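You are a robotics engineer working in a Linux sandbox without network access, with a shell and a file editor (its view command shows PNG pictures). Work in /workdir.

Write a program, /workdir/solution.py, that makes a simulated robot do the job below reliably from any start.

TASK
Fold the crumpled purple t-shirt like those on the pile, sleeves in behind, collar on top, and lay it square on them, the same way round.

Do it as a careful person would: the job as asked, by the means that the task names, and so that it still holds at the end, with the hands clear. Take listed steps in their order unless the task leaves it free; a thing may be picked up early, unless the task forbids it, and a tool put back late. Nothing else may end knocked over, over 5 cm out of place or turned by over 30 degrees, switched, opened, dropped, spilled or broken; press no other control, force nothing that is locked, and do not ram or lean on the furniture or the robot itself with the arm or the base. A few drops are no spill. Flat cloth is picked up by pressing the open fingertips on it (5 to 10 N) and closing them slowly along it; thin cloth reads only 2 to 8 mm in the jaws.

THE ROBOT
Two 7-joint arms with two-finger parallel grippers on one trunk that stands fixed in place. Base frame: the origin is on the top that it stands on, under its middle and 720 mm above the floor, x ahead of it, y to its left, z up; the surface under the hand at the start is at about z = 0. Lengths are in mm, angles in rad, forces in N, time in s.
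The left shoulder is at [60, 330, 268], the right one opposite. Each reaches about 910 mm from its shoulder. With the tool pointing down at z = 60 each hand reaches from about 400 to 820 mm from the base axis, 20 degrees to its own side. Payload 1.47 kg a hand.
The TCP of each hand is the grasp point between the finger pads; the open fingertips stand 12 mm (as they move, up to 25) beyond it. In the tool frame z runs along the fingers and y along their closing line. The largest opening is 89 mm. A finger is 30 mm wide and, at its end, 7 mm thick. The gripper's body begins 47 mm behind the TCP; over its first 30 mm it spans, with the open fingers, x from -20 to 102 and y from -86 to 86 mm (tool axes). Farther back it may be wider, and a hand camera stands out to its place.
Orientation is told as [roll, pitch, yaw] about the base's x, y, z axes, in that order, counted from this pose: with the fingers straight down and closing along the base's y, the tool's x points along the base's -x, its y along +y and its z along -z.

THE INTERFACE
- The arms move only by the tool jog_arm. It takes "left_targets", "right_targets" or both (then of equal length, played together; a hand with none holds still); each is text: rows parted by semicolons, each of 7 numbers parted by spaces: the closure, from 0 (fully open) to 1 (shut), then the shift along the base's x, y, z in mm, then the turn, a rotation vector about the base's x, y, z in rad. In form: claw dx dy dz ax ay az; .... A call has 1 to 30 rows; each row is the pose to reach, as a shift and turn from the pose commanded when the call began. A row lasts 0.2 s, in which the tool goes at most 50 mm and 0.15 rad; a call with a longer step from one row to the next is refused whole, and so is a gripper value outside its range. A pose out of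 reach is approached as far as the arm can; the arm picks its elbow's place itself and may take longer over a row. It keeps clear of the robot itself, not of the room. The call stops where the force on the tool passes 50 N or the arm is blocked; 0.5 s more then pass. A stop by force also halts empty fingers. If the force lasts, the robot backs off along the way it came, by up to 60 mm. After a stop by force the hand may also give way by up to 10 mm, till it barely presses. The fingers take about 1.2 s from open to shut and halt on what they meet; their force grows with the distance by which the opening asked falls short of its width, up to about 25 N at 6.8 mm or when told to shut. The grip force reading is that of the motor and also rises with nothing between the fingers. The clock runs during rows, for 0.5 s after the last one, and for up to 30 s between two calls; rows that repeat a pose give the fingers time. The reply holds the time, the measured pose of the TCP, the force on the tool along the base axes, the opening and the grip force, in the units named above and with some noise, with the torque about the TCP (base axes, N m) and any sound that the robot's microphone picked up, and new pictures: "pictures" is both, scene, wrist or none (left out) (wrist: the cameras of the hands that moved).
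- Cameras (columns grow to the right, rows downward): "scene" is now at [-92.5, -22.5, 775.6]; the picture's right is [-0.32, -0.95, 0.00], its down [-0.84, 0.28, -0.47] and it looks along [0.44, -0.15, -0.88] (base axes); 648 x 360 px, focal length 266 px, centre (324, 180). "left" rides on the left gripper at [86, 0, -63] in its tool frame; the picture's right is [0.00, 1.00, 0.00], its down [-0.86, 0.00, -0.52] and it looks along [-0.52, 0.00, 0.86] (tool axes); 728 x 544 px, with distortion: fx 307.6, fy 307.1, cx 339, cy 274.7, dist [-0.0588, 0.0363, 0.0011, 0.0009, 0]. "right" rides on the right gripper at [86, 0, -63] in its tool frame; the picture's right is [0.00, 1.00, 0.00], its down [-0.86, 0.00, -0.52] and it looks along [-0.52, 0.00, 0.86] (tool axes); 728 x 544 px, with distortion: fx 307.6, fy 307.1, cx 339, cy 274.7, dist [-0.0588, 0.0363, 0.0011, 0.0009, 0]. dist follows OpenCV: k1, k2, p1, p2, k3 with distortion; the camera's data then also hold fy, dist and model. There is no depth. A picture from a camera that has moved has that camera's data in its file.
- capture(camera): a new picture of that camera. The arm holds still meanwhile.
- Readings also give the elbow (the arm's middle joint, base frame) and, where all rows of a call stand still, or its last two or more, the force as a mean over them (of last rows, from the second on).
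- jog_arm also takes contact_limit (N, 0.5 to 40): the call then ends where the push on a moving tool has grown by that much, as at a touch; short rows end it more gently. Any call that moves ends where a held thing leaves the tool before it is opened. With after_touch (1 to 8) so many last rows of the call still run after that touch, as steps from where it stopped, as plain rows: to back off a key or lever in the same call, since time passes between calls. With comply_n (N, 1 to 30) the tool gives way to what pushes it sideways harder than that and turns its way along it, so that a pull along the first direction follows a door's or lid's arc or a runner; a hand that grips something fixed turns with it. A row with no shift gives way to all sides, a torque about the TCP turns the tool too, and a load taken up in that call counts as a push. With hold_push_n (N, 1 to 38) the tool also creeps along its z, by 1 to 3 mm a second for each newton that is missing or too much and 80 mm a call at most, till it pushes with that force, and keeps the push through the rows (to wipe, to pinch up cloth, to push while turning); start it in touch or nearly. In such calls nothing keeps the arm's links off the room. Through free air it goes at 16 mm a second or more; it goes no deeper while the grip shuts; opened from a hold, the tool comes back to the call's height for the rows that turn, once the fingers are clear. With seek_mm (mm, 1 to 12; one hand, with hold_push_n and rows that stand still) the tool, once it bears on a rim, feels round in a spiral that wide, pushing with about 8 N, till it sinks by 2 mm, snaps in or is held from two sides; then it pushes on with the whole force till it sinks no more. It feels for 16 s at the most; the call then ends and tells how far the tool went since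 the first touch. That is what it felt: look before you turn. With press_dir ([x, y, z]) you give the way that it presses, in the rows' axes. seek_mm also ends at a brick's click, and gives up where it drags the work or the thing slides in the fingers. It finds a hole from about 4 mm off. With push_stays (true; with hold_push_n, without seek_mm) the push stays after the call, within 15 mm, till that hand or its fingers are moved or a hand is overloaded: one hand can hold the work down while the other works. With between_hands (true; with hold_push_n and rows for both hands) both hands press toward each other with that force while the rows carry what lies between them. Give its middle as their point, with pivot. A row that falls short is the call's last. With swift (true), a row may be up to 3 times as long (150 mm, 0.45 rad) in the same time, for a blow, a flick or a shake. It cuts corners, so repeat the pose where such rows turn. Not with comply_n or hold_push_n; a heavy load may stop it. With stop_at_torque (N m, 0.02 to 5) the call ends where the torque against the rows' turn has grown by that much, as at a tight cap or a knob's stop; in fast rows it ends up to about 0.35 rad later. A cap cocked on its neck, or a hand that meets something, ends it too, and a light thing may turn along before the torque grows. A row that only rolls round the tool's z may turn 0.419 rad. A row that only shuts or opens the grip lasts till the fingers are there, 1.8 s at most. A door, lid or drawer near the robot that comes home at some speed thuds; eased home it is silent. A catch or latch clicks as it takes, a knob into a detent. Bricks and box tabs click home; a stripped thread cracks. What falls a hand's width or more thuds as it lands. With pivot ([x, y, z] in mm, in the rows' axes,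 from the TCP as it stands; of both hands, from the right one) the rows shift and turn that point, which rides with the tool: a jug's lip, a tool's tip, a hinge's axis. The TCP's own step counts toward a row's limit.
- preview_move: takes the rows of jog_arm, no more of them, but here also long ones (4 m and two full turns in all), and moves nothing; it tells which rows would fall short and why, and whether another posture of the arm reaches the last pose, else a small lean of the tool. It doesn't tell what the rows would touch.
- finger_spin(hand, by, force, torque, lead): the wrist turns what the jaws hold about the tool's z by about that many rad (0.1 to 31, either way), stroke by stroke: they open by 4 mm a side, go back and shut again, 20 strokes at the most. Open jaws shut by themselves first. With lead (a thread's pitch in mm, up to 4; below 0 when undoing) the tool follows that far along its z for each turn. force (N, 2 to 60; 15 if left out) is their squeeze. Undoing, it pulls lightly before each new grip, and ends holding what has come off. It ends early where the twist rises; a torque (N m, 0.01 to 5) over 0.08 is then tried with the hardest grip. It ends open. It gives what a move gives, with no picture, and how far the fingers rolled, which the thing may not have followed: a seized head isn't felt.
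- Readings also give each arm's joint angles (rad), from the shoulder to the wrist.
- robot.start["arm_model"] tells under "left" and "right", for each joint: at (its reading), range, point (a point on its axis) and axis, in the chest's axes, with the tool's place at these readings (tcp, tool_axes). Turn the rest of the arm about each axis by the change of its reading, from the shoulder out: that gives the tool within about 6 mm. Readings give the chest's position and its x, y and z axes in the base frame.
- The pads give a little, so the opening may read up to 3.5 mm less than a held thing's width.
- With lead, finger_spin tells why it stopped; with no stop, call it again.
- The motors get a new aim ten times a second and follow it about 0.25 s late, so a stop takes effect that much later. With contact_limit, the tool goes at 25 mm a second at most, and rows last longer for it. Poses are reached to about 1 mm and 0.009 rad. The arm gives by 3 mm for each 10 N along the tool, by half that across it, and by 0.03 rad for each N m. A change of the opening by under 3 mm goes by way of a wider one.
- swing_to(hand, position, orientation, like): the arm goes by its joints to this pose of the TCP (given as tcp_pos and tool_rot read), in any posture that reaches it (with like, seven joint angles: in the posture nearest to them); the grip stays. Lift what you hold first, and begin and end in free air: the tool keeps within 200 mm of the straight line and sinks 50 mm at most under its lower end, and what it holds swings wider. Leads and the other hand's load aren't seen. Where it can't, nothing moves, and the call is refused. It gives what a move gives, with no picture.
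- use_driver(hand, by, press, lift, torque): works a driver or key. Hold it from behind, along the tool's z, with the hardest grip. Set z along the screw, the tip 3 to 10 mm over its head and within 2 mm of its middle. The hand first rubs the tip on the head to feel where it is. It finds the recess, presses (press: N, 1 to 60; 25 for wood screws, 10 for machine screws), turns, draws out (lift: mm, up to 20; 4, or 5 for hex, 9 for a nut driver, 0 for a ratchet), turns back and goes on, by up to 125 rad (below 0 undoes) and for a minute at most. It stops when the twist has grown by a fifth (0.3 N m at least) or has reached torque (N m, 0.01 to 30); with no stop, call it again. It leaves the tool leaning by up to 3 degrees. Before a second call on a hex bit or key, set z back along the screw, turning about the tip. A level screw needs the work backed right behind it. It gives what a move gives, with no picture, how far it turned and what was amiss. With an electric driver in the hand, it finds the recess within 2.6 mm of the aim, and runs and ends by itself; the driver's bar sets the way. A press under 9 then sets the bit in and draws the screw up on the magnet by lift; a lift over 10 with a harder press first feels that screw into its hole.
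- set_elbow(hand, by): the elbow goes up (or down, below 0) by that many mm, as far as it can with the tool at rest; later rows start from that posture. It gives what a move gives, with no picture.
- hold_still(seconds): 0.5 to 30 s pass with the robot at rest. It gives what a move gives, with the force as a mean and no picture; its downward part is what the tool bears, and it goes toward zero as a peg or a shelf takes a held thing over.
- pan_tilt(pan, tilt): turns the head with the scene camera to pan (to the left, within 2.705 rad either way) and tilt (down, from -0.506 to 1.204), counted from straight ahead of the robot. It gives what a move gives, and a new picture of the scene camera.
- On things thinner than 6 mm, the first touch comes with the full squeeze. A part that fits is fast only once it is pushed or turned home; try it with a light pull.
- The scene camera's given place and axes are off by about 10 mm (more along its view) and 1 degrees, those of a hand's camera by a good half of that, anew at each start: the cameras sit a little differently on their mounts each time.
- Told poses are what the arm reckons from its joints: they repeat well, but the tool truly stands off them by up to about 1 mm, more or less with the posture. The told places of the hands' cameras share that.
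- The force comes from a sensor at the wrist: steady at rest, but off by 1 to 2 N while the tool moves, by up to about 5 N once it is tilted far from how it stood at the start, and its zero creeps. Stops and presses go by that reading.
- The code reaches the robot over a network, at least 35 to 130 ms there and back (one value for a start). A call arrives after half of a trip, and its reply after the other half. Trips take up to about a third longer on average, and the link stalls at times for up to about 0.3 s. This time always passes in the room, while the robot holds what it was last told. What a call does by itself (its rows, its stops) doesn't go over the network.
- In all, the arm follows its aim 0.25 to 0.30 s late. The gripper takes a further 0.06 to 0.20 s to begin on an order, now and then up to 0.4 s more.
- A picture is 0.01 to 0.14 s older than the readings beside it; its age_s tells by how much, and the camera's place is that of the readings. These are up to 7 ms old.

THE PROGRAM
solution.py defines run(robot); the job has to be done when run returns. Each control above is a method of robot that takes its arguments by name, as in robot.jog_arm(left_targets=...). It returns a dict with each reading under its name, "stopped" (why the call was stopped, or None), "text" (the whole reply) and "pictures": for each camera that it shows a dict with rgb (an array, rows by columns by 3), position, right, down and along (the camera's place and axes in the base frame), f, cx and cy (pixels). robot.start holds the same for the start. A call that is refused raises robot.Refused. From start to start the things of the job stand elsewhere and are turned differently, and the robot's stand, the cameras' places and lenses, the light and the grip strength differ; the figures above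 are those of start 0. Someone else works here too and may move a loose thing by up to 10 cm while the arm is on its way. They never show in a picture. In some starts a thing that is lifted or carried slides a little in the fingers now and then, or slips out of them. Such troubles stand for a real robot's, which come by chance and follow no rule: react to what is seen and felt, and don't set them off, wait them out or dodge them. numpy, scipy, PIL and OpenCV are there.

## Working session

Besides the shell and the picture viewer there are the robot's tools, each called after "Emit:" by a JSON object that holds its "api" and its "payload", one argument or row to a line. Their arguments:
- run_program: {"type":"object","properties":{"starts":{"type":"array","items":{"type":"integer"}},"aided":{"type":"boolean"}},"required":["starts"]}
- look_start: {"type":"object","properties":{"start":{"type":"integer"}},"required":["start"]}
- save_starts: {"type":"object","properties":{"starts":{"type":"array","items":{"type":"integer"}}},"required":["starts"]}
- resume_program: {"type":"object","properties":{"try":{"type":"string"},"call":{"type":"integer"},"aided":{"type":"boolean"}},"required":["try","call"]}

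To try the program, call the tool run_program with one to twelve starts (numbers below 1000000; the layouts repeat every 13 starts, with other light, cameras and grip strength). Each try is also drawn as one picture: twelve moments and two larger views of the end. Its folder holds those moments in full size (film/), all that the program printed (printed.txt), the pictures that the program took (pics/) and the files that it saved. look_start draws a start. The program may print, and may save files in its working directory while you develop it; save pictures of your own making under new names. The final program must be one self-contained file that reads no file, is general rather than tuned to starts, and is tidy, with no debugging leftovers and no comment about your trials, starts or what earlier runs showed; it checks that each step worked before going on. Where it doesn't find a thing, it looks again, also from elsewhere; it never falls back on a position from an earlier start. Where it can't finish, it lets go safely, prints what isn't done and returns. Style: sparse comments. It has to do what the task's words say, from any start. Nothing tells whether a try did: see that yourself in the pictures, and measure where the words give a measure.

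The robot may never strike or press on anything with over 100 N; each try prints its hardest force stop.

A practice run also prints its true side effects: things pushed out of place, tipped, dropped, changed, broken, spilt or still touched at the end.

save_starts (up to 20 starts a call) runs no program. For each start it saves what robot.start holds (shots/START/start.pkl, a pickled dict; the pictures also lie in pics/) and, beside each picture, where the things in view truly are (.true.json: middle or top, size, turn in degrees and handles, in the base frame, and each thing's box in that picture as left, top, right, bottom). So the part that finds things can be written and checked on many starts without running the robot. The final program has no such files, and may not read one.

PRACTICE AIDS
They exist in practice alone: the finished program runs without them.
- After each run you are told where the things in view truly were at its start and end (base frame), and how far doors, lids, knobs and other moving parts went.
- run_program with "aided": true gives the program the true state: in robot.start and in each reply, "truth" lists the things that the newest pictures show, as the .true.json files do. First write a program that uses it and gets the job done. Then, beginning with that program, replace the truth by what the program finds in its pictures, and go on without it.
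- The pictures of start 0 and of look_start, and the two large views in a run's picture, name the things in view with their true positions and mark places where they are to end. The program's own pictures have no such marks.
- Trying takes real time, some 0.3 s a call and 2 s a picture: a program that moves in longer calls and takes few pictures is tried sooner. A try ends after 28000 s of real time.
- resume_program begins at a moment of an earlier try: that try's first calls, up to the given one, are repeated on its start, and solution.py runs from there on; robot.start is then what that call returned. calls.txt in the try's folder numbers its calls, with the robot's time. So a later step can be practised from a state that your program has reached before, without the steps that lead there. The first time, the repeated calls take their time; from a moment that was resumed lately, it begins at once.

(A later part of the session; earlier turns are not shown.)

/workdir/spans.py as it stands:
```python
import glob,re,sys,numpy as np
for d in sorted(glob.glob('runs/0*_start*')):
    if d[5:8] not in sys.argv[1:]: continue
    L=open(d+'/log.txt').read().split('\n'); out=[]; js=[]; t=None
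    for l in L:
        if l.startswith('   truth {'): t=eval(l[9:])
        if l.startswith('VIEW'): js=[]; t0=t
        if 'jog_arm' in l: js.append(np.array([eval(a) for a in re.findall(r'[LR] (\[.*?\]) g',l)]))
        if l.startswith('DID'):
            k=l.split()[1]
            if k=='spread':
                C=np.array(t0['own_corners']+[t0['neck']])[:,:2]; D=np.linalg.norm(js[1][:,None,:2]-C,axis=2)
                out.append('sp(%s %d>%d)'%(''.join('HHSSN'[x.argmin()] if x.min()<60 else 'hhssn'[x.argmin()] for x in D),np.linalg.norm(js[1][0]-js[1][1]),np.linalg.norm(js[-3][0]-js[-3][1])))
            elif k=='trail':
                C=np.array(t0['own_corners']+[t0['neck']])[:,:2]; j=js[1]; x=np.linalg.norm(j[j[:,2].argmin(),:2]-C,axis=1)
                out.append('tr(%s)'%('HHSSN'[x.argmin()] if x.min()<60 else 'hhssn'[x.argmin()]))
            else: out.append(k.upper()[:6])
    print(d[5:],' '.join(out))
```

```bash
cd /workdir; python spans.py 032; python sides2.py 032 | cut -c1-200; grep -H -vE "^(#|   truth|   >> taken|search|why|VIEW|DID|find_|face|half|side|dock|inspect|mount| \[|cpu)" runs/032_start*/log.txt | cut -c1-220;  grep -H "^inspect" runs/032_start*/log.txt | sed 's/runs\///; s/\/log.txt:inspect//; s/np.float64//' | cut -c1-170
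```

```text
032_start180 tr(S) sp(SS 504>532) FLATTE FOLD_H FOLD_S
032_start182 tr(S) sp(SS 506>530) tr(H) sp(Hs 527>547) tr(H) sp(HN 500>528) tr(H) tr(S)
032_start183 tr(S) sp(SS 479>510) tr(H) sp(NH 488>517) tr(H) sp(HS 510>546) FLATTE FOLD_H FOLD_S
032_start186 tr(S) sp(SS 495>521) FLATTE FLATTE FLATTE FOLD_H FOLD_S
032_start187 tr(S) sp(HS 508>545) tr(S) sp(SS 490>517) FLATTE FOLD_H FOLD_S
032_start188 tr(S) sp(SS 478>508) FLATTE FOLD_H FOLD_S
032_start190 tr(S) sp(HS 494>521) FLATTE FOLD_H FOLD_S
032_start191 tr(S) sp(SS 495>519) FOLD_H FOLD_S
032_start194 tr(S) sp(HS 524>545) FLATTE tr(H) sp(SH 520>544) FLATTE FOLD_H tr(s) tr(S) sp(SH 517>540) FLATTE FOLD_H FOLD_S
032_start198 MAKE_R tr(S) sp(SS 487>513) FLATTE tr(S) sp(HS 522>544) FLATTE FOLD_H FOLD_S
032_start203 tr(S) sp(HS 497>543) FLATTE FOLD_H FOLD_S tr(s) tr(S) sp(SS 471>501) FLATTE FOLD_H FOLD_S
032_start205 MAKE_R tr(S) sp(SS 491>518) FLATTE FOLD_H tr(S) sp(SS 478>507) tr(H) sp(SH 475>503) tr(S) FLATTE tr(S) sp(HS 480>506) tr(H) sp(SH 483>530)
032s180  L11 [-233.   18.    1.] R collar 5.9 5.9 5.9 fold 5.9 5.0 5.0 [173, 175, 173] pull 0.1 [-106. -122.  120.  124.]
032s183  L1  [-249.    8.    3.] R collar 6.8 6.8 6.8 fold 6.8 6.4 6.4 [184, 194, 185] pull 0.8 [-109. -128.  101.  135.]
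032s186  L4  [-231.   16.    1.] R collar 6.7 6.4 6.4 fold 7.0 7.0 7.0 [168, 186, 180] pull 2.0 [-110. -127.  116.  134.]
032s187  L5  [-244.    8.    1.] L collar 7.2 7.2 7.2 7.2 fold 6.8 6.5 6.5 6.8 [181, 178, 177, 191] pull 0.9 [-108. -123.  105.  131.]
032s188  L6  [-230.   21.    4.] R collar 5.9 4.0 4.0 4.0 fold 7.9 7.7 7.7 7.7 [135, 148, 148, 143] pull 2.8 [-100. -126.  114.  114.]
032s190  L8  [-242.    7.    7.] R collar 6.3 6.1 6.3 fold 7.1 6.7 6.3 [164, 164, 164] pull 0.0 [-110. -125.   97.  128.]
032s191  L9  [-242.    9.    2.] R collar 8.0 7.1 7.7 fold 5.6 5.6 5.6 [179, 185, 183] pull 0.5 [-108. -124.  103.  130.]
032s194  L12 [-249.    7.    2.] L collar 7.6 7.2 7.2 7.2 fold 6.8 6.4 6.4 6.4 [182, 176, 175, 192] pull 1.2 [-109. -129.  116.  131.]
032s198  L3  [-242.    5.    2.] R collar 7.6 6.4 6.4 6.8 fold 6.8 6.0 6.0 6.4 [170, 182, 182, 184] pull 1.1 [-107. -131.   96.  116.]
032s203  L8  [-239.   12.    2.] R collar 6.8 6.8 6.8 fold 7.5 6.1 5.1 [181, 178, 181] pull 0.0 [-117. -136.  113.  138.]
032s203  L8  [-235.   10.    3.] R collar 7.1 6.8 6.8 fold 5.1 4.8 4.8 [174, 176, 175] pull 0.6 [-105. -124.  113.  126.]
runs/032_start180/log.txt:   !! refused swing_to it found no way there; nothing moved {'position': [153.37, 418.79, 187.24], 'orientation': [0.04, 0.38, 0.88], 'like': [-0.76, -0.91, 0.0, 2.83, 0.0, 1.6, -3.0]}
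runs/032_start180/log.txt:   >> left hand out of reach, approached as far as the arm can: row 22 (row 22: the arm would meet the robot's body; short by 3.0 mm and 0.052 rad)
runs/032_start180/log.txt:   >> left hand out of reach, approached as far as the arm can: row 1 (row 1: the arm would meet the robot's body; short by 37.0 mm and 0.017 rad)
runs/032_start180/log.txt:a move fell short
runs/032_start180/log.txt:   !! refused swing_to it found no way there; nothing moved {'position': [153.37, 418.79, 187.24], 'orientation': [0.04, 0.38, 0.88], 'like': [-0.76, -0.91, 0.0, 2.83, 0.0, 1.6, -3.0]}
runs/032_start180/log.txt:   >> left hand out of reach, approached as far as the arm can: row 15 (row 15: the arm would meet the robot's body; short by 10.0 mm and 0.07 rad)
runs/032_start180/log.txt:   >> left hand out of reach, approached as far as the arm can: row 1 (row 1: the arm would meet the robot's body; short by 18.0 mm and 0.017 rad)
runs/032_start180/log.txt:a move fell short
runs/032_start180/log.txt:   !! refused swing_to it found no way there; nothing moved {'position': [153.37, 418.79, 187.24], 'orientation': [0.04, 0.38, 0.88], 'like': [-0.76, -0.91, 0.0, 2.83, 0.0, 1.6, -3.0]}
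runs/032_start180/log.txt:   >> left hand out of reach, approached as far as the arm can: row 15 (row 15: the arm would meet the robot's body; short by 10.0 mm and 0.087 rad)
runs/032_start180/log.txt:   >> left hand out of reach, approached as far as the arm can: row 1 (row 1: the arm would meet the robot's body; short by 18.0 mm and 0.017 rad)
runs/032_start180/log.txt:a move fell short
runs/032_start180/log.txt:   !! refused swing_to it found no way there; nothing moved {'position': [153.37, 418.79, 187.24], 'orientation': [0.04, 0.38, 0.88], 'like': [-0.76, -0.91, 0.0, 2.83, 0.0, 1.6, -3.0]}
runs/032_start180/log.txt:   >> left hand out of reach, approached as far as the arm can: row 15 (row 15: the arm would meet the robot's body; short by 10.0 mm and 0.087 rad)
runs/032_start180/log.txt:   >> left hand out of reach, approached as far as the arm can: row 1 (row 1: the arm would meet the robot's body; short by 18.0 mm and 0.017 rad)
runs/032_start180/log.txt:a move fell short
runs/032_start180/log.txt:   !! refused swing_to it found no way there; nothing moved {'position': [153.37, 418.79, 187.24], 'orientation': [0.04, 0.38, 0.88], 'like': [-0.76, -0.91, 0.0, 2.83, 0.0, 1.6, -3.0]}
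runs/032_start180/log.txt:   >> left hand out of reach, approached as far as the arm can: row 15 (row 15: the arm would meet the robot's body; short by 10.0 mm and 0.07 rad)
runs/032_start180/log.txt:   >> left hand out of reach, approached as far as the arm can: row 1 (row 1: the arm would meet the robot's body; short by 17.0 mm and 0.017 rad)
runs/032_start180/log.txt:a move fell short
runs/032_start180/log.txt:   !! refused swing_to it found no way there; nothing moved {'position': [153.37, 418.79, 187.24], 'orientation': [0.04, 0.38, 0.88], 'like': [-0.76, -0.91, 0.0, 2.83, 0.0, 1.6, -3.0]}
runs/032_start180/log.txt:   >> left hand out of reach, approached as far as the arm can: row 15 (row 15: the arm would meet the robot's body; short by 10.0 mm and 0.07 rad)
runs/032_start180/log.txt:   >> left hand out of reach, approached as far as the arm can: row 1 (row 1: the arm would meet the robot's body; short by 17.0 mm and 0.017 rad)
runs/032_start180/log.txt:a move fell short
runs/032_start180/log.txt:   !! refused swing_to it found no way there; nothing moved {'position': [153.37, 418.79, 187.24], 'orientation': [0.04, 0.38, 0.88], 'like': [-0.76, -0.91, 0.0, 2.83, 0.0, 1.6, -3.0]}
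runs/032_start180/log.txt:   >> left hand out of reach, approached as far as the arm can: row 15 (row 15: the arm would meet the robot's body; short by 9.0 mm and 0.07 rad)
runs/032_start180/log.txt:   >> left hand out of reach, approached as far as the arm can: row 1 (row 1: the arm would meet the robot's body; short by 20.0 mm and 0.017 rad)
runs/032_start180/log.txt:a move fell short
runs/032_start180/log.txt:   !! refused swing_to it found no way there; nothing moved {'position': [153.37, 418.79, 187.24], 'orientation': [0.04, 0.38, 0.88], 'like': [-0.76, -0.91, 0.0, 2.83, 0.0, 1.6, -3.0]}
runs/032_start180/log.txt:   >> left hand out of reach, approached as far as the arm can: row 15 (row 15: the arm would meet the robot's body; short by 10.0 mm and 0.07 rad)
runs/032_start180/log.txt:   >> left hand out of reach, approached as far as the arm can: row 1 (row 1: the arm would meet the robot's body; short by 18.0 mm and 0.017 rad)
runs/032_start180/log.txt:a move fell short
runs/032_start180/log.txt:   !! refused swing_to it found no way there; nothing moved {'position': [153.37, 418.79, 187.24], 'orientation': [0.04, 0.38, 0.88], 'like': [-0.76, -0.91, 0.0, 2.83, 0.0, 1.6, -3.0]}
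runs/032_start180/log.txt:   >> left hand out of reach, approached as far as the arm can: row 15 (row 15: the arm would meet the robot's body; short by 10.0 mm and 0.07 rad)
runs/032_start180/log.txt:   >> left hand out of reach, approached as far as the arm can: row 1 (row 1: the arm would meet the robot's body; short by 18.0 mm and 0.017 rad)
runs/032_start180/log.txt:a move fell short
runs/032_start180/log.txt:   !! refused swing_to it found no way there; nothing moved {'position': [153.37, 418.79, 187.24], 'orientation': [0.04, 0.38, 0.88], 'like': [-0.76, -0.91, 0.0, 2.83, 0.0, 1.6, -3.0]}
runs/032_start180/log.txt:   >> left hand out of reach, approached as far as the arm can: row 15 (row 15: the arm would meet the robot's body; short by 9.0 mm and 0.07 rad)
runs/032_start180/log.txt:   >> left hand out of reach, approached as far as the arm can: row 1 (row 1: the arm would meet the robot's body; short by 19.0 mm and 0.017 rad)
runs/032_start180/log.txt:a move fell short
runs/032_start180/log.txt:   !! refused swing_to it found no way there; nothing moved {'position': [153.37, 418.79, 187.24], 'orientation': [0.04, 0.38, 0.88], 'like': [-0.76, -0.91, 0.0, 2.83, 0.0, 1.6, -3.0]}
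runs/032_start180/log.txt:   >> left hand out of reach, approached as far as the arm can: row 15 (row 15: the arm would meet the robot's body; short by 9.0 mm and 0.07 rad)
runs/032_start180/log.txt:   >> left hand out of reach, approached as far as the arm can: row 1 (row 1: the arm would meet the robot's body; short by 18.0 mm and 0.017 rad)
runs/032_start180/log.txt:a move fell short
runs/032_start180/log.txt:   !! refused swing_to it found no way there; nothing moved {'position': [153.37, 418.79, 187.24], 'orientation': [0.04, 0.38, 0.88], 'like': [-0.76, -0.91, 0.0, 2.83, 0.0, 1.6, -3.0]}
runs/032_start180/log.txt:   >> left hand out of reach, approached as far as the arm can: row 15 (row 15: the arm would meet the robot's body; short by 10.0 mm and 0.087 rad)
runs/032_start180/log.txt:   >> left hand out of reach, approached as far as the arm can: row 1 (row 1: the arm would meet the robot's body; short by 18.0 mm and 0.017 rad)
runs/032_start180/log.txt:a move fell short
runs/032_start180/log.txt:Not done: the shirt is not folded
runs/032_start180/log.txt:   !! refused swing_to it found no way there; nothing moved {'position': [153.37, 418.79, 187.24], 'orientation': [0.04, 0.38, 0.88], 'like': [-0.76, -0.91, 0.0, 2.83, 0.0, 1.6, -3.0]}
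runs/032_start180/log.txt:   >> left hand out of reach, approached as far as the arm can: row 1 (row 1: the arm would meet the robot's body; short by 14.0 mm and 0.052 rad)
runs/032_start180/log.txt:   >> left hand out of reach, approached as far as the arm can: row 1 (row 1: the arm would meet the robot's body; short by 32.0 mm and 0.017 rad)
runs/032_start180/log.txt:Not done: a move fell short
runs/032_start182/log.txt:a pinch caught too little cloth
runs/032_start182/log.txt:a pinch caught too little cloth
runs/032_start182/log.txt:the shirt was not found
runs/032_start182/log.txt:Not done: the shirt is not folded
runs/032_start187/log.txt:the shirt has moved
runs/032_start188/log.txt:   !! refused swing_to it found no way there; nothing moved {'position': [235.42, -285.3, 193.88], 'orientation': [0.0, 0.3, 3.14], 'like': [1.39, 0.57, 0.0, 1.39, -0.32, 1.15, 1.52]}
runs/032_start203/log.txt:the shirt does not lie neatly on the pile
runs/032_start203/log.txt:a pinch caught too little cloth
runs/032_start205/log.txt:a pinch caught too little cloth
runs/032_start205/log.txt:Not done: the shirt is not folded
032_start180 [-106.36 -121.96] [120.35 124.23] [[0.11, 0.04, 0.03], [0.05, 0.17, 0.07], [0.0, 0.14, 0.08], [0.61, 0.48, 0.2]] [(0.4084833286256194)]
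032_start180 [-112.72 -123.03] [112.8  123.51] [[0.07, 0.06, 0.13], [0.25, 0.12, 0.09], [0.05, 0.21, 0.08], [0.25, 0.33, 0.26]] [(0.5180267688475083)]
032_start180 [-113.53 -122.79] [112.8  123.43] [[0.07, 0.04, 0.07], [0.29, 0.15, 0.07], [0.04, 0.18, 0.06], [0.25, 0.33, 0.21]] [(0.5120059246054741)]
032_start180 [-113.53 -122.71] [112.8  123.27] [[0.06, 0.03, 0.07], [0.29, 0.12, 0.06], [0.03, 0.21, 0.17], [0.25, 0.33, 0.21]] [(0.5095181630988803)]
032_start180 [-113.29 -122.95] [112.56 123.67] [[0.08, 0.06, 0.08], [0.28, 0.12, 0.05], [0.05, 0.19, 0.09], [0.24, 0.27, 0.26]] [(0.5068181200663033)]
032_start180 [-113.05 -123.51] [113.05 123.19] [[0.06, 0.05, 0.09], [0.26, 0.1, 0.08], [0.07, 0.19, 0.07], [0.26, 0.38, 0.24]] [(0.5159123198906334)]
032_start180 [-113.53 -122.47] [112.8  123.75] [[0.08, 0.02, 0.11], [0.29, 0.12, 0.06], [0.02, 0.14, 0.05], [0.25, 0.33, 0.27]] [(0.5149614231766274)]
032_start180 [-113.29 -122.71] [112.8  123.27] [[0.06, 0.07, 0.12], [0.28, 0.12, 0.07], [0.03, 0.2, 0.11], [0.25, 0.38, 0.2]] [(0.5142473418563182)]
032_start180 [-113.05 -122.79] [112.56 123.51] [[0.07, 0.06, 0.13], [0.26, 0.12, 0.07], [0.04, 0.18, 0.07], [0.24, 0.33, 0.26]] [(0.5152532272260939)]
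032_start180 [-113.29 -122.47] [112.8  123.75] [[0.08, 0.02, 0.09], [0.28, 0.13, 0.06], [0.02, 0.12, 0.07], [0.25, 0.33, 0.2]] [(0.5020506062078135)]
032_start180 [-112.72 -122.95] [112.8  123.67] [[0.08, 0.04, 0.09], [0.25, 0.12, 0.08], [0.05, 0.14, 0.09], [0.25, 0.33, 0.21]] [(0.5149208192111856)]
032_start180 [-113.53 -122.79] [112.56 123.67] [[0.08, 0.08, 0.08], [0.29, 0.12, 0.08], [0.04, 0.19, 0.11], [0.24, 0.33, 0.24]] [(0.5085647965802367)]
032_start182 [ -99.93 -126.48] [ 95.83 115.44] [[0.31, 0.18, 0.25], [0.36, 0.3, 0.08], [0.21, 0.18, 0.32], [0.56, 0.03, 0.13]] [(0.5012752652376636)]
032_start183 [-109.28 -128.31] [101.17 135.05] [[0.62, 0.17, 0.42], [0.08, 0.06, 0.13], [0.3, 0.27, 0.31], [0.3, 0.33, 0.22]] [(0.30567183176676416)]
032_start183 [-110.04 -128.24] [101.38 133.96] [[0.57, 0.21, 0.3], [0.12, 0.08, 0.0], [0.3, 0.24, 0.27], [0.29, 0.36, 0.17]] [(0.3278419056861443)]
032_start186 [-109.65 -127.36] [116.22 134.4 ] [[0.59, 0.84, 0.05], [0.1, 0.28, 0.06], [0.26, 0.38, 0.08], [0.42, 0.38, 0.12]] [(0.5023383523101871)]
032_start186 [-109.67 -125.41] [116.22 134.4 ] [[0.59, 0.87, 0.08], [0.1, 0.28, 0.09], [0.16, 0.28, 0.11], [0.42, 0.28, 0.09]] [(0.5180881717947314)]
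032_start187 [-107.65 -123.15] [104.68 130.59] [[0.41, 0.15, 0.52], [0.01, 0.06, 0.13], [0.05, 0.05, 0.12], [0.13, 0.13, 0.09]] [(0.34224432917922076)]
032_start187 [-107.66 -125.04] [106.51 130.61] [[0.41, 0.18, 0.52], [0.01, 0.06, 0.13], [0.14, 0.12, 0.32], [0.05, 0.23, 0.14]] [(0.3494841594248196)]
032_start188 [ -99.63 -125.94] [113.67 114.35] [[0.36, 0.12, 0.27], [0.37, 0.34, 0.08], [0.19, 0.13, 0.2], [0.29, 0.63, 0.37]] [(0.8989408493041999)]
032_start188 [ -99.63 -126.  ] [109.68 114.35] [[0.36, 0.04, 0.17], [0.37, 0.34, 0.08], [0.19, 0.21, 0.2], [0.1, 0.7, 0.33]] [(0.89696912765503)]
032_start190 [-109.58 -124.82] [ 97.36 128.01] [[0.29, 0.16, 0.44], [0.1, 0.18, 0.13], [0.13, 0.2, 0.13], [0.48, 0.02, -0.0]] [(0.569010925292968)]
032_start190 [-109.62 -126.15] [ 97.36 128.01] [[0.29, 0.18, 0.43], [0.1, 0.08, 0.08], [0.2, 0.25, 0.1], [0.48, 0.16, 0.08]] [(0.5125190734863274)]
032_start191 [-107.74 -123.71] [102.93 130.2 ] [[0.39, 0.19, 0.42], [0.01, 0.01, 0.14], [0.08, 0.17, 0.16], [0.22, 0.13, 0.1]] [(0.2905674759042262)]
032_start191 [-105.95 -123.84] [106.22 125.59] [[0.17, 0.31, 0.35], [0.07, 0.19, 0.1], [0.09, 0.15, 0.15], [0.06, 0.1, 0.14]] [(0.4742208335936503)]
032_start194 [-108.98 -128.58] [115.53 131.06] [[0.43, 0.24, 0.48], [0.07, 0.03, 0.15], [0.31, 0.08, 0.14], [0.38, 0.26, -0.0]] [(0.14532075246175147)]
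032_start194 [-112.61 -129.4 ] [112.31 129.29] [[0.35, 0.03, 0.41], [0.24, 0.12, 0.0], [0.35, 0.12, 0.13], [0.23, 0.27, 0.06]] [(0.08850691040846816)]
032_start198 [-106.87 -131.06] [ 96.25 115.88] [[0.29, 0.13, 0.11], [0.03, 0.15, 0.1], [0.43, 0.22, 0.06], [0.54, 0.15, 0.0]] [(0.5766730481103349)]
032_start198 [-105.65 -122.46] [101.82 121.46] [[0.03, 0.15, 0.1], [0.09, 0.39, 0.07], [0.02, 0.32, 0.08], [0.27, 0.2, 0.13]] [(0.7039597301998872)]
032_start203 [-116.81 -135.8 ] [113.22 137.5 ] [[0.74, 0.39, 0.06], [0.44, 0.35, 0.15], [0.66, 0.3, 0.14], [0.27, 0.04, 0.08]] [(0.5185592840843933)]
032_start203 [-105.12 -124.45] [112.82 126.06] [[0.19, 0.02, 0.12], [0.11, 0.19, 0.13], [0.12, 0.01, 0.19], [0.25, 0.2, 0.11]] [(0.68313813527425)]
032_start203 [-105.13 -124.45] [114.21 126.06] [[0.19, 0.02, 0.12], [0.11, 0.02, 0.09], [0.12, 0.01, 0.18], [0.32, 0.31, 0.12]] [(0.6526024373372383)]
```

```bash
cd /workdir; ls; wc -l src/*.py; cat src/a_arm.py
```

```text
big.py
build.sh
dev
dry5.py
dry7.py
dry8.py
dry9.py
ends.py
ex
ex.sh
ext.py
fake.py
fin.py
fin2.py
gaps.py
half.py
half2.py
hmap.py
lg.sh
mke5.sh
mkset.py
mkset2.py
mont.py
pics
pinches.py
pre.py
pre0.pkl
pre1.pkl
pulls.py
rec3.py
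rec4.py
ridge.py
rounds.py
runs
set.pkl
shk.py
shots
shoul.py
sides.py
sides2.py
solution.py
spans.py
src
src_015
src_016
src_019
src_020
src_021
src_026
src_029
src_031
src_032
start0
sub.py
summ.sh
t1.py
t2.py
t3.py
t4.py
t5.py
tcal.py
tcal2.py
tcal3.py
tools.py
trec.py
trec2.py
trecov.py
troom.py
troom2.py
tsee.py
tv.py
v
waist.py
wall.sh
world.py
  296 src/a_arm.py
  380 src/b_see.py
  211 src/c_plan.py
  526 src/d_job.py
   33 src/p1.py
   72 src/z_dbg.py
 1518 total
"""Spreads a crumpled t-shirt, folds it in half, then folds its sides under while laying it on the pile."""
import itertools

import cv2
import numpy as np
from scipy.optimize import least_squares
from scipy.spatial.transform import Rotation
from scipy.stats import theilslopes

HANDS = ('left', 'right')
LEFT, RIGHT = 0, 1
BOTH = (LEFT, RIGHT)
SIDES = np.array([1.0, -1.0])
SHOULDERS = np.array([[60.0, 330, 268], [60, -330, 268]])
TIP, WRIST, WRIST_OFFSET, UPPER_ARM, FOREARM = 25, 272, 76, 297.7, 351.2
RADII = np.array([110, 105, 60, 70, 55, 55, 60, 50, 48, 40, 40, 32, 25])

# A hand's state: fingertip x, y, z, the bearing of its camera, and the lean (x, y) of its fingers.
ASIDE = np.array([[340, y, 330, 0, 0, 0] for y in (430, -430)], float)


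class Failed(Exception):
    pass


def dot(a, b):
    return np.einsum('...i,...i', a, b)


def norm(a):
    return np.sqrt(dot(a, a))


def unit(a):
    return a / np.maximum(norm(a), 1e-9)[..., None]


def perp(a):
    return a[..., ::-1] * [-1, 1]


def heading(angle):
    return np.stack([np.cos(angle), np.sin(angle)], -1)


def bearing(a):
    return np.arctan2(a[..., 1], a[..., 0])


def wrap(angle):
    return (angle + np.pi) % (2 * np.pi) - np.pi


def join(*parts):
    """Stacks arrays side by side along their last axis, broadcasting the others."""
    parts = [np.atleast_1d(p) for p in parts]
    shape = np.broadcast_shapes(*(p.shape[:-1] for p in parts))
    return np.concatenate([np.broadcast_to(p, shape + p.shape[-1:]) for p in parts], -1, dtype=float)


def column(a):
    return np.asarray(a)[..., None]


def excess(value, easy, limit):
    """0 up to easy, 1 at the limit."""
    return np.maximum((value - easy) / (limit - easy), 0) ** 2


def turn_about(axis, a, b):
    return np.arctan2(dot(np.cross(a, b), axis), dot(a, b))


class Arm:
    """Elbow-up postures of one arm for an array of states; the fingers lean further where the reach needs it."""

    def __init__(self, hand, state):
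        tip, lean = state[..., :3], state[..., 4:]
        shoulder = SHOULDERS[hand]
        out = unit((tip - shoulder)[..., :2])
        for i in range(7):
            angle = column(norm(lean))
            z = join(lean * np.sinc(angle / np.pi), -np.cos(angle))
            wrist = tip - shoulder - WRIST * z
            u = join(-z[..., 2:] * out, column(dot(z[..., :2], out)))
            radius = dot(wrist[..., :2], out)
            if i < 6:
                more = np.maximum(norm(wrist - WRIST_OFFSET * u) - 585, 0) - np.maximum(220 - radius, 0)
                lean = lean + out * column(np.clip(more / 260, -0.3, 0.3))
        for _ in range(3):
            joint = wrist - WRIST_OFFSET * u
            reach, radial = norm(joint), unit(joint[..., :2])
            pitch = np.arctan2(norm(joint[..., :2]), joint[..., 2])
            upper, fore = (np.arccos(np.clip((a * a + reach ** 2 - b * b) / (2 * a * reach), -1, 1))
                           for a, b in ((UPPER_ARM, FOREARM), (FOREARM, UPPER_ARM)))
            upper, fore = pitch - upper, pitch + fore + 0.2225
            f = join(radial * column(np.sin(fore)), column(np.cos(fore)))
            u = unit(f - z * column(dot(f, z)))
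        x = join(heading(state[..., 3]), 0)
        x = x - column(dot(x, z) / (1 - z[..., 2])) * (z - [0, 0, 1])
        y = np.cross(z, x)
        twist = turn_about(f, join(perp(radial), 0), np.cross(f, z))
        bend, roll = np.arccos(np.clip(dot(f, z), -1, 1)), turn_about(z, u, x)
        sign = -SIDES[hand]
        self.joints = np.stack([sign * bearing(radial), upper - 0.1773, 0 * bend, fore - upper + 0.1773,
                                sign * twist, bend, sign * roll], -1)
        self.tcp, self.axes, self.extra_lean = tip - TIP * z, np.stack([x, y, z], -1), lean - state[..., 4:]
        elbow = UPPER_ARM * join(radial * column(np.sin(upper)), column(np.cos(upper)))
        self.balls = shoulder + np.stack(
            [0 * z - [0, 0, 150], 0 * z, elbow / 2, elbow, joint - 235 * f, joint - 120 * f, joint, wrist + 30 * z,
             wrist + 110 * z, wrist + 165 * z + 35 * y, wrist + 165 * z - 35 * y, wrist + 175 * z + 75 * x,
             wrist + 240 * z], -2)
        pole = (norm(self.balls[..., 3:, :2]) - RADII[3:]).min(-1) - 55
        base = np.hypot(norm((tip - shoulder)[..., :2]), 1.5 * np.clip(tip[..., 2] - 200, 0, 105))
        self.strain = (excess(reach, 590, 635) + excess(radius, 215, 175) + excess(np.abs(roll), 2.4, 2.9)
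                       + excess(bend, 0.55, 0.2) + excess(np.abs(twist), 1.2, 2.2) + 2 * excess(pole, 45, 5)
                       + excess(norm(self.extra_lean), 0, 2.0) + excess(base, 200, 155)
                       + excess(self.joints[..., 0], 1.2, 1.55))


def clash(left, right):
    gaps = [(norm(right.balls - left.balls[..., i:i + 1, :]) - RADII).min(-1) - r for i, r in enumerate(RADII)]
    return excess(np.min(gaps, 0), 55, 8)


def axis_of(left, right):
    """Bearing from the right hand to the left, on the branch where the arms don't cross."""
    return wrap(bearing(left - right) - np.pi / 2) + np.pi / 2


def two(left, right, z, cameras):
    """States of both hands; cameras are counted from the line between them, and each leans away from the other arm."""
    axis, span, tips, states = axis_of(left, right), norm(left - right), (left, right), []
    inward = sum(np.cos(c) * side < -0.5 for c, side in zip(cameras, SIDES))
    apart = column(np.clip((240 + 40 * inward - span) / 450, 0, 0.3)) * heading(axis)
    for h, side in enumerate(SIDES):
        arm, own = (tips[i] - SHOULDERS[1 - h, :2] for i in (1 - h, h))
        aside = side * perp(unit(arm))
        dodge = (np.clip((190 - dot(own, aside)) / 400, 0, 0.3) * np.clip((norm(arm) - dot(own, unit(arm))) / 100, 0, 1)
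                 * np.clip((z - 60) / 100, 0, 1))
        states.append(join(tips[h], column(z), column(axis + cameras[h]), -side * apart - column(dodge) * aside))
    return np.stack(states, -2)


def one(hand, at, z, camera, lean=(0, 0)):
    """States with one hand at work and the other aside."""
    state = join(at, column(z), column(camera), lean)
    return np.stack([state if h == hand else np.broadcast_to(ASIDE[h], state.shape) for h in BOTH], -2)


def blend(a, b, t, hands):
    """States on the way from a to b; two hands turn together about their middle."""
    state = a + (b - a) * np.reshape(t, (-1,) + (1,) * max(a.ndim, b.ndim))
    if len(hands) == 2:
        ends = [(k[..., LEFT, :2], k[..., RIGHT, :2]) for k in np.broadcast_arrays(a, b)]
        axis, span = (np.multiply.outer(t, q - p) + p
                      for p, q in ([axis_of(*e) for e in ends], [norm(e[0] - e[1]) for e in ends]))
        half = column(span / 2) * heading(axis)
        state[..., :2] = state[..., :2].mean(-2, keepdims=True) + half[..., None, :] * SIDES[:, None]
    return state


def effort(hands, keys, relief=None, pinch=True):
    """How hard it is to pass through these states; above about 1 a limit is near."""
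    keys = np.broadcast_arrays(*keys)
    path = [keys[0][None]]
    for a, b in zip(keys, keys[1:]):
        path.append(blend(a, b, np.linspace(0, 1, 4 if np.abs(a - b).max() > 330 else 2)[1:], hands))
    path = np.concatenate(path)
    arms = [Arm(h, path[..., h, :] if h in hands else path[..., h, :].reshape(-1, 6)[0]) for h in BOTH]
    cost = clash(*arms)
    if len(hands) == 2:
        cost += excess(np.abs(axis_of(path[..., LEFT, :2], path[..., RIGHT, :2]) - np.pi / 2), 1.3, 1.9)
    for h in hands:
        arm, state = arms[h], path[..., h, :]
        cost += arm.strain + (state[..., 2] < 75) * excess(norm(arm.extra_lean), 0.1, 0.75)
        cost[1:] += 9 * (np.abs(np.diff(arm.joints[..., 6], axis=0)) > np.pi)
        if relief:
            body = arm.balls[..., 9:12, :]
            cost += excess((body[..., 2] - RADII[9:12] - relief(body)).min(-1), 18, -2)
            cost += excess(state[..., 2] - relief(state), -10, -35)
        if pinch:
            cost[0] += excess(np.abs(arm.axes[0, ..., 2, 1]), 0.03, 0.3)
    return cost.max(0) + 0.3 * cost.mean(0)


def swing_path(hand, a, b, n):
    """States from a to b, round the arm's own base."""
    def polar(s):
        d = s[:2] - SHOULDERS[hand, :2]
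        return np.array([norm(d), bearing(d), s[2], wrap(s[3] - bearing(d)), s[4], s[5]])
    p = np.linspace(polar(a), polar(b), n + 1)
    return join(SHOULDERS[hand, :2] + p[:, :1] * heading(p[:, 1]), p[:, 2:3], p[:, 3:4] + p[:, 1:2], p[:, 4:])


class Body:
    """Moves the arms and keeps their newest readings."""
    DOWN = np.diag([-1.0, 1, -1])

    def __init__(self, robot):
        self.robot, self.now = robot, robot.start
        self.claws = [float(np.clip(1 - self.read(h, 'finger_gap') / 89, 0, 1)) for h in BOTH]

    def read(self, hand, name):
        return np.asarray(self.now[f'{HANDS[hand]}_{name}'], float)

    def call(self, name, **arguments):
        try:
            reply = getattr(self.robot, name)(**arguments)
        except self.robot.Refused as refusal:
            raise Failed(f'{name} was refused: {refusal}')
        if 'left_tcp_pos' in reply:
            self.now = reply
        return reply

    def axes(self, hand):
        return Rotation.from_euler('xyz', self.read(hand, 'tool_rot')).as_matrix() @ self.DOWN

    def state(self):
        rows = []
        for h in BOTH:
            x, _, z = self.axes(h).T
            level = x + x[2] / (1 - z[2]) * (z - [0, 0, 1])
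            rows.append([*(self.read(h, 'tcp_pos') + TIP * z), bearing(level),
                         *(unit(z[:2]) * np.arccos(np.clip(-z[2], -1, 1)))])
        return np.array(rows)

    def swing(self, hand, state):
        arm = Arm(hand, state)
        orientation = Rotation.from_matrix(arm.axes @ self.DOWN).as_euler('xyz')
        try:
            reply = self.call('swing_to', hand=HANDS[hand], position=arm.tcp.tolist(),
                              orientation=orientation.tolist(), like=np.clip(arm.joints, -3, 3).tolist())
        except Failed:
            reply = self.glide((hand,), [np.array([state, state])], step=45)
        if reply['stopped']:
            raise Failed(f'a swing was stopped: {reply["stopped"]}')

    def travel(self, goal, detour=True):
        """Takes the empty hands to the goal through free air, one after the other."""
        now = self.state()
        left, right = (Arm(h, swing_path(h, now[h], goal[h], 10)[1:]) for h in BOTH)
        risks = [max(clash(left, Arm(RIGHT, r[RIGHT])).max(), clash(Arm(LEFT, l[LEFT]), right).max())
                 for l, r in ((goal, now), (now, goal))]
        if min(risks) > 0.6 and detour:
            self.travel(ASIDE, False)
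            return self.travel(goal, False)
        for h in BOTH if risks[0] <= risks[1] else BOTH[::-1]:
            way = norm(goal[h, :3] - now[h, :3]) + 270 * norm(goal[h, 4:] - now[h, 4:])
            if way > 8 or abs(wrap(goal[h, 3] - now[h, 3])) > 0.05:
                for state in swing_path(h, now[h], goal[h], int(way / 330) + 1)[1:]:
                    self.swing(h, state)

    def jog(self, hands, rows, **options):
        """Plays rows of (closure, tcp, axes) for each hand."""
        base = {h: (self.read(h, 'tcp_pos'), self.axes(h)) for h in hands}
        for first in range(0, len(rows[hands[0]]), 30):
            targets = {}
            for h in hands:
                part, (p0, r0) = rows[h][first:first + 30], base[h]
                targets[f'{HANDS[h]}_targets'] = ';'.join(
                    ' '.join(f'{v:.4f}' for v in (c, *(p - p0), *Rotation.from_matrix(r @ r0.T).as_rotvec()))
                    for c, p, r in part)
                self.claws[h], base[h] = part[-1][0], part[-1][1:]
            reply = self.call('jog_arm', **targets, **options)
            if reply['stopped']:
                raise Failed(f'a move was stopped: {reply["stopped"]}')
            if 'hold_push_n' not in options and any(norm(self.read(h, 'tcp_pos') - base[h][0]) > 20 for h in hands):
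                raise Failed('a move fell short')
        return reply

    def glide(self, hands, keys, claw=None, step=32, rest=0, **options):
        """Moves the hands together through the given states."""
        last, rows = self.state(), {h: [] for h in hands}
        last[:, 3] = keys[0][:, 3] + wrap(last[:, 3] - keys[0][:, 3])
        for key in keys:
            t = np.linspace(0, 1, 41)
            arms = [Arm(h, blend(last, key, t, hands)[:, h]) for h in hands]
            pace = np.max([np.maximum(norm(np.diff(a.tcp, axis=0)) / step,
                                      norm(np.diff(a.axes, axis=0).reshape(-1, 9)) / 0.16) for a in arms], 0)
            done = np.r_[0, np.cumsum(pace + 1e-6)]
            t = np.interp(np.linspace(0, done[-1], int(done[-1]) + 2)[1:], done, t)
            for h in hands:
                arm = Arm(h, blend(last, key, t, hands)[:, h])
                rows[h] += [(self.claws[h] if claw is None else claw, p, r) for p, r in zip(arm.tcp, arm.axes)]
            last = key
        return self.jog(hands, {h: rows[h] + rows[h][-1:] * rest for h in hands}, **options)

    def shake(self, hands, direction, to, fro):
        shifts = np.outer([to, fro] * 4 + [0] * 5, [*direction, 0])
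        return self.jog(hands, {h: [(1, self.read(h, 'tcp_pos') + shift, self.axes(h)) for shift in shifts]
                                for h in hands}, swift=True)

    def grip(self, hands, closures, **options):
        return self.jog(hands, {h: [(c, self.read(h, 'tcp_pos'), self.axes(h)) for c in closures] for h in hands},
                        **options)
```

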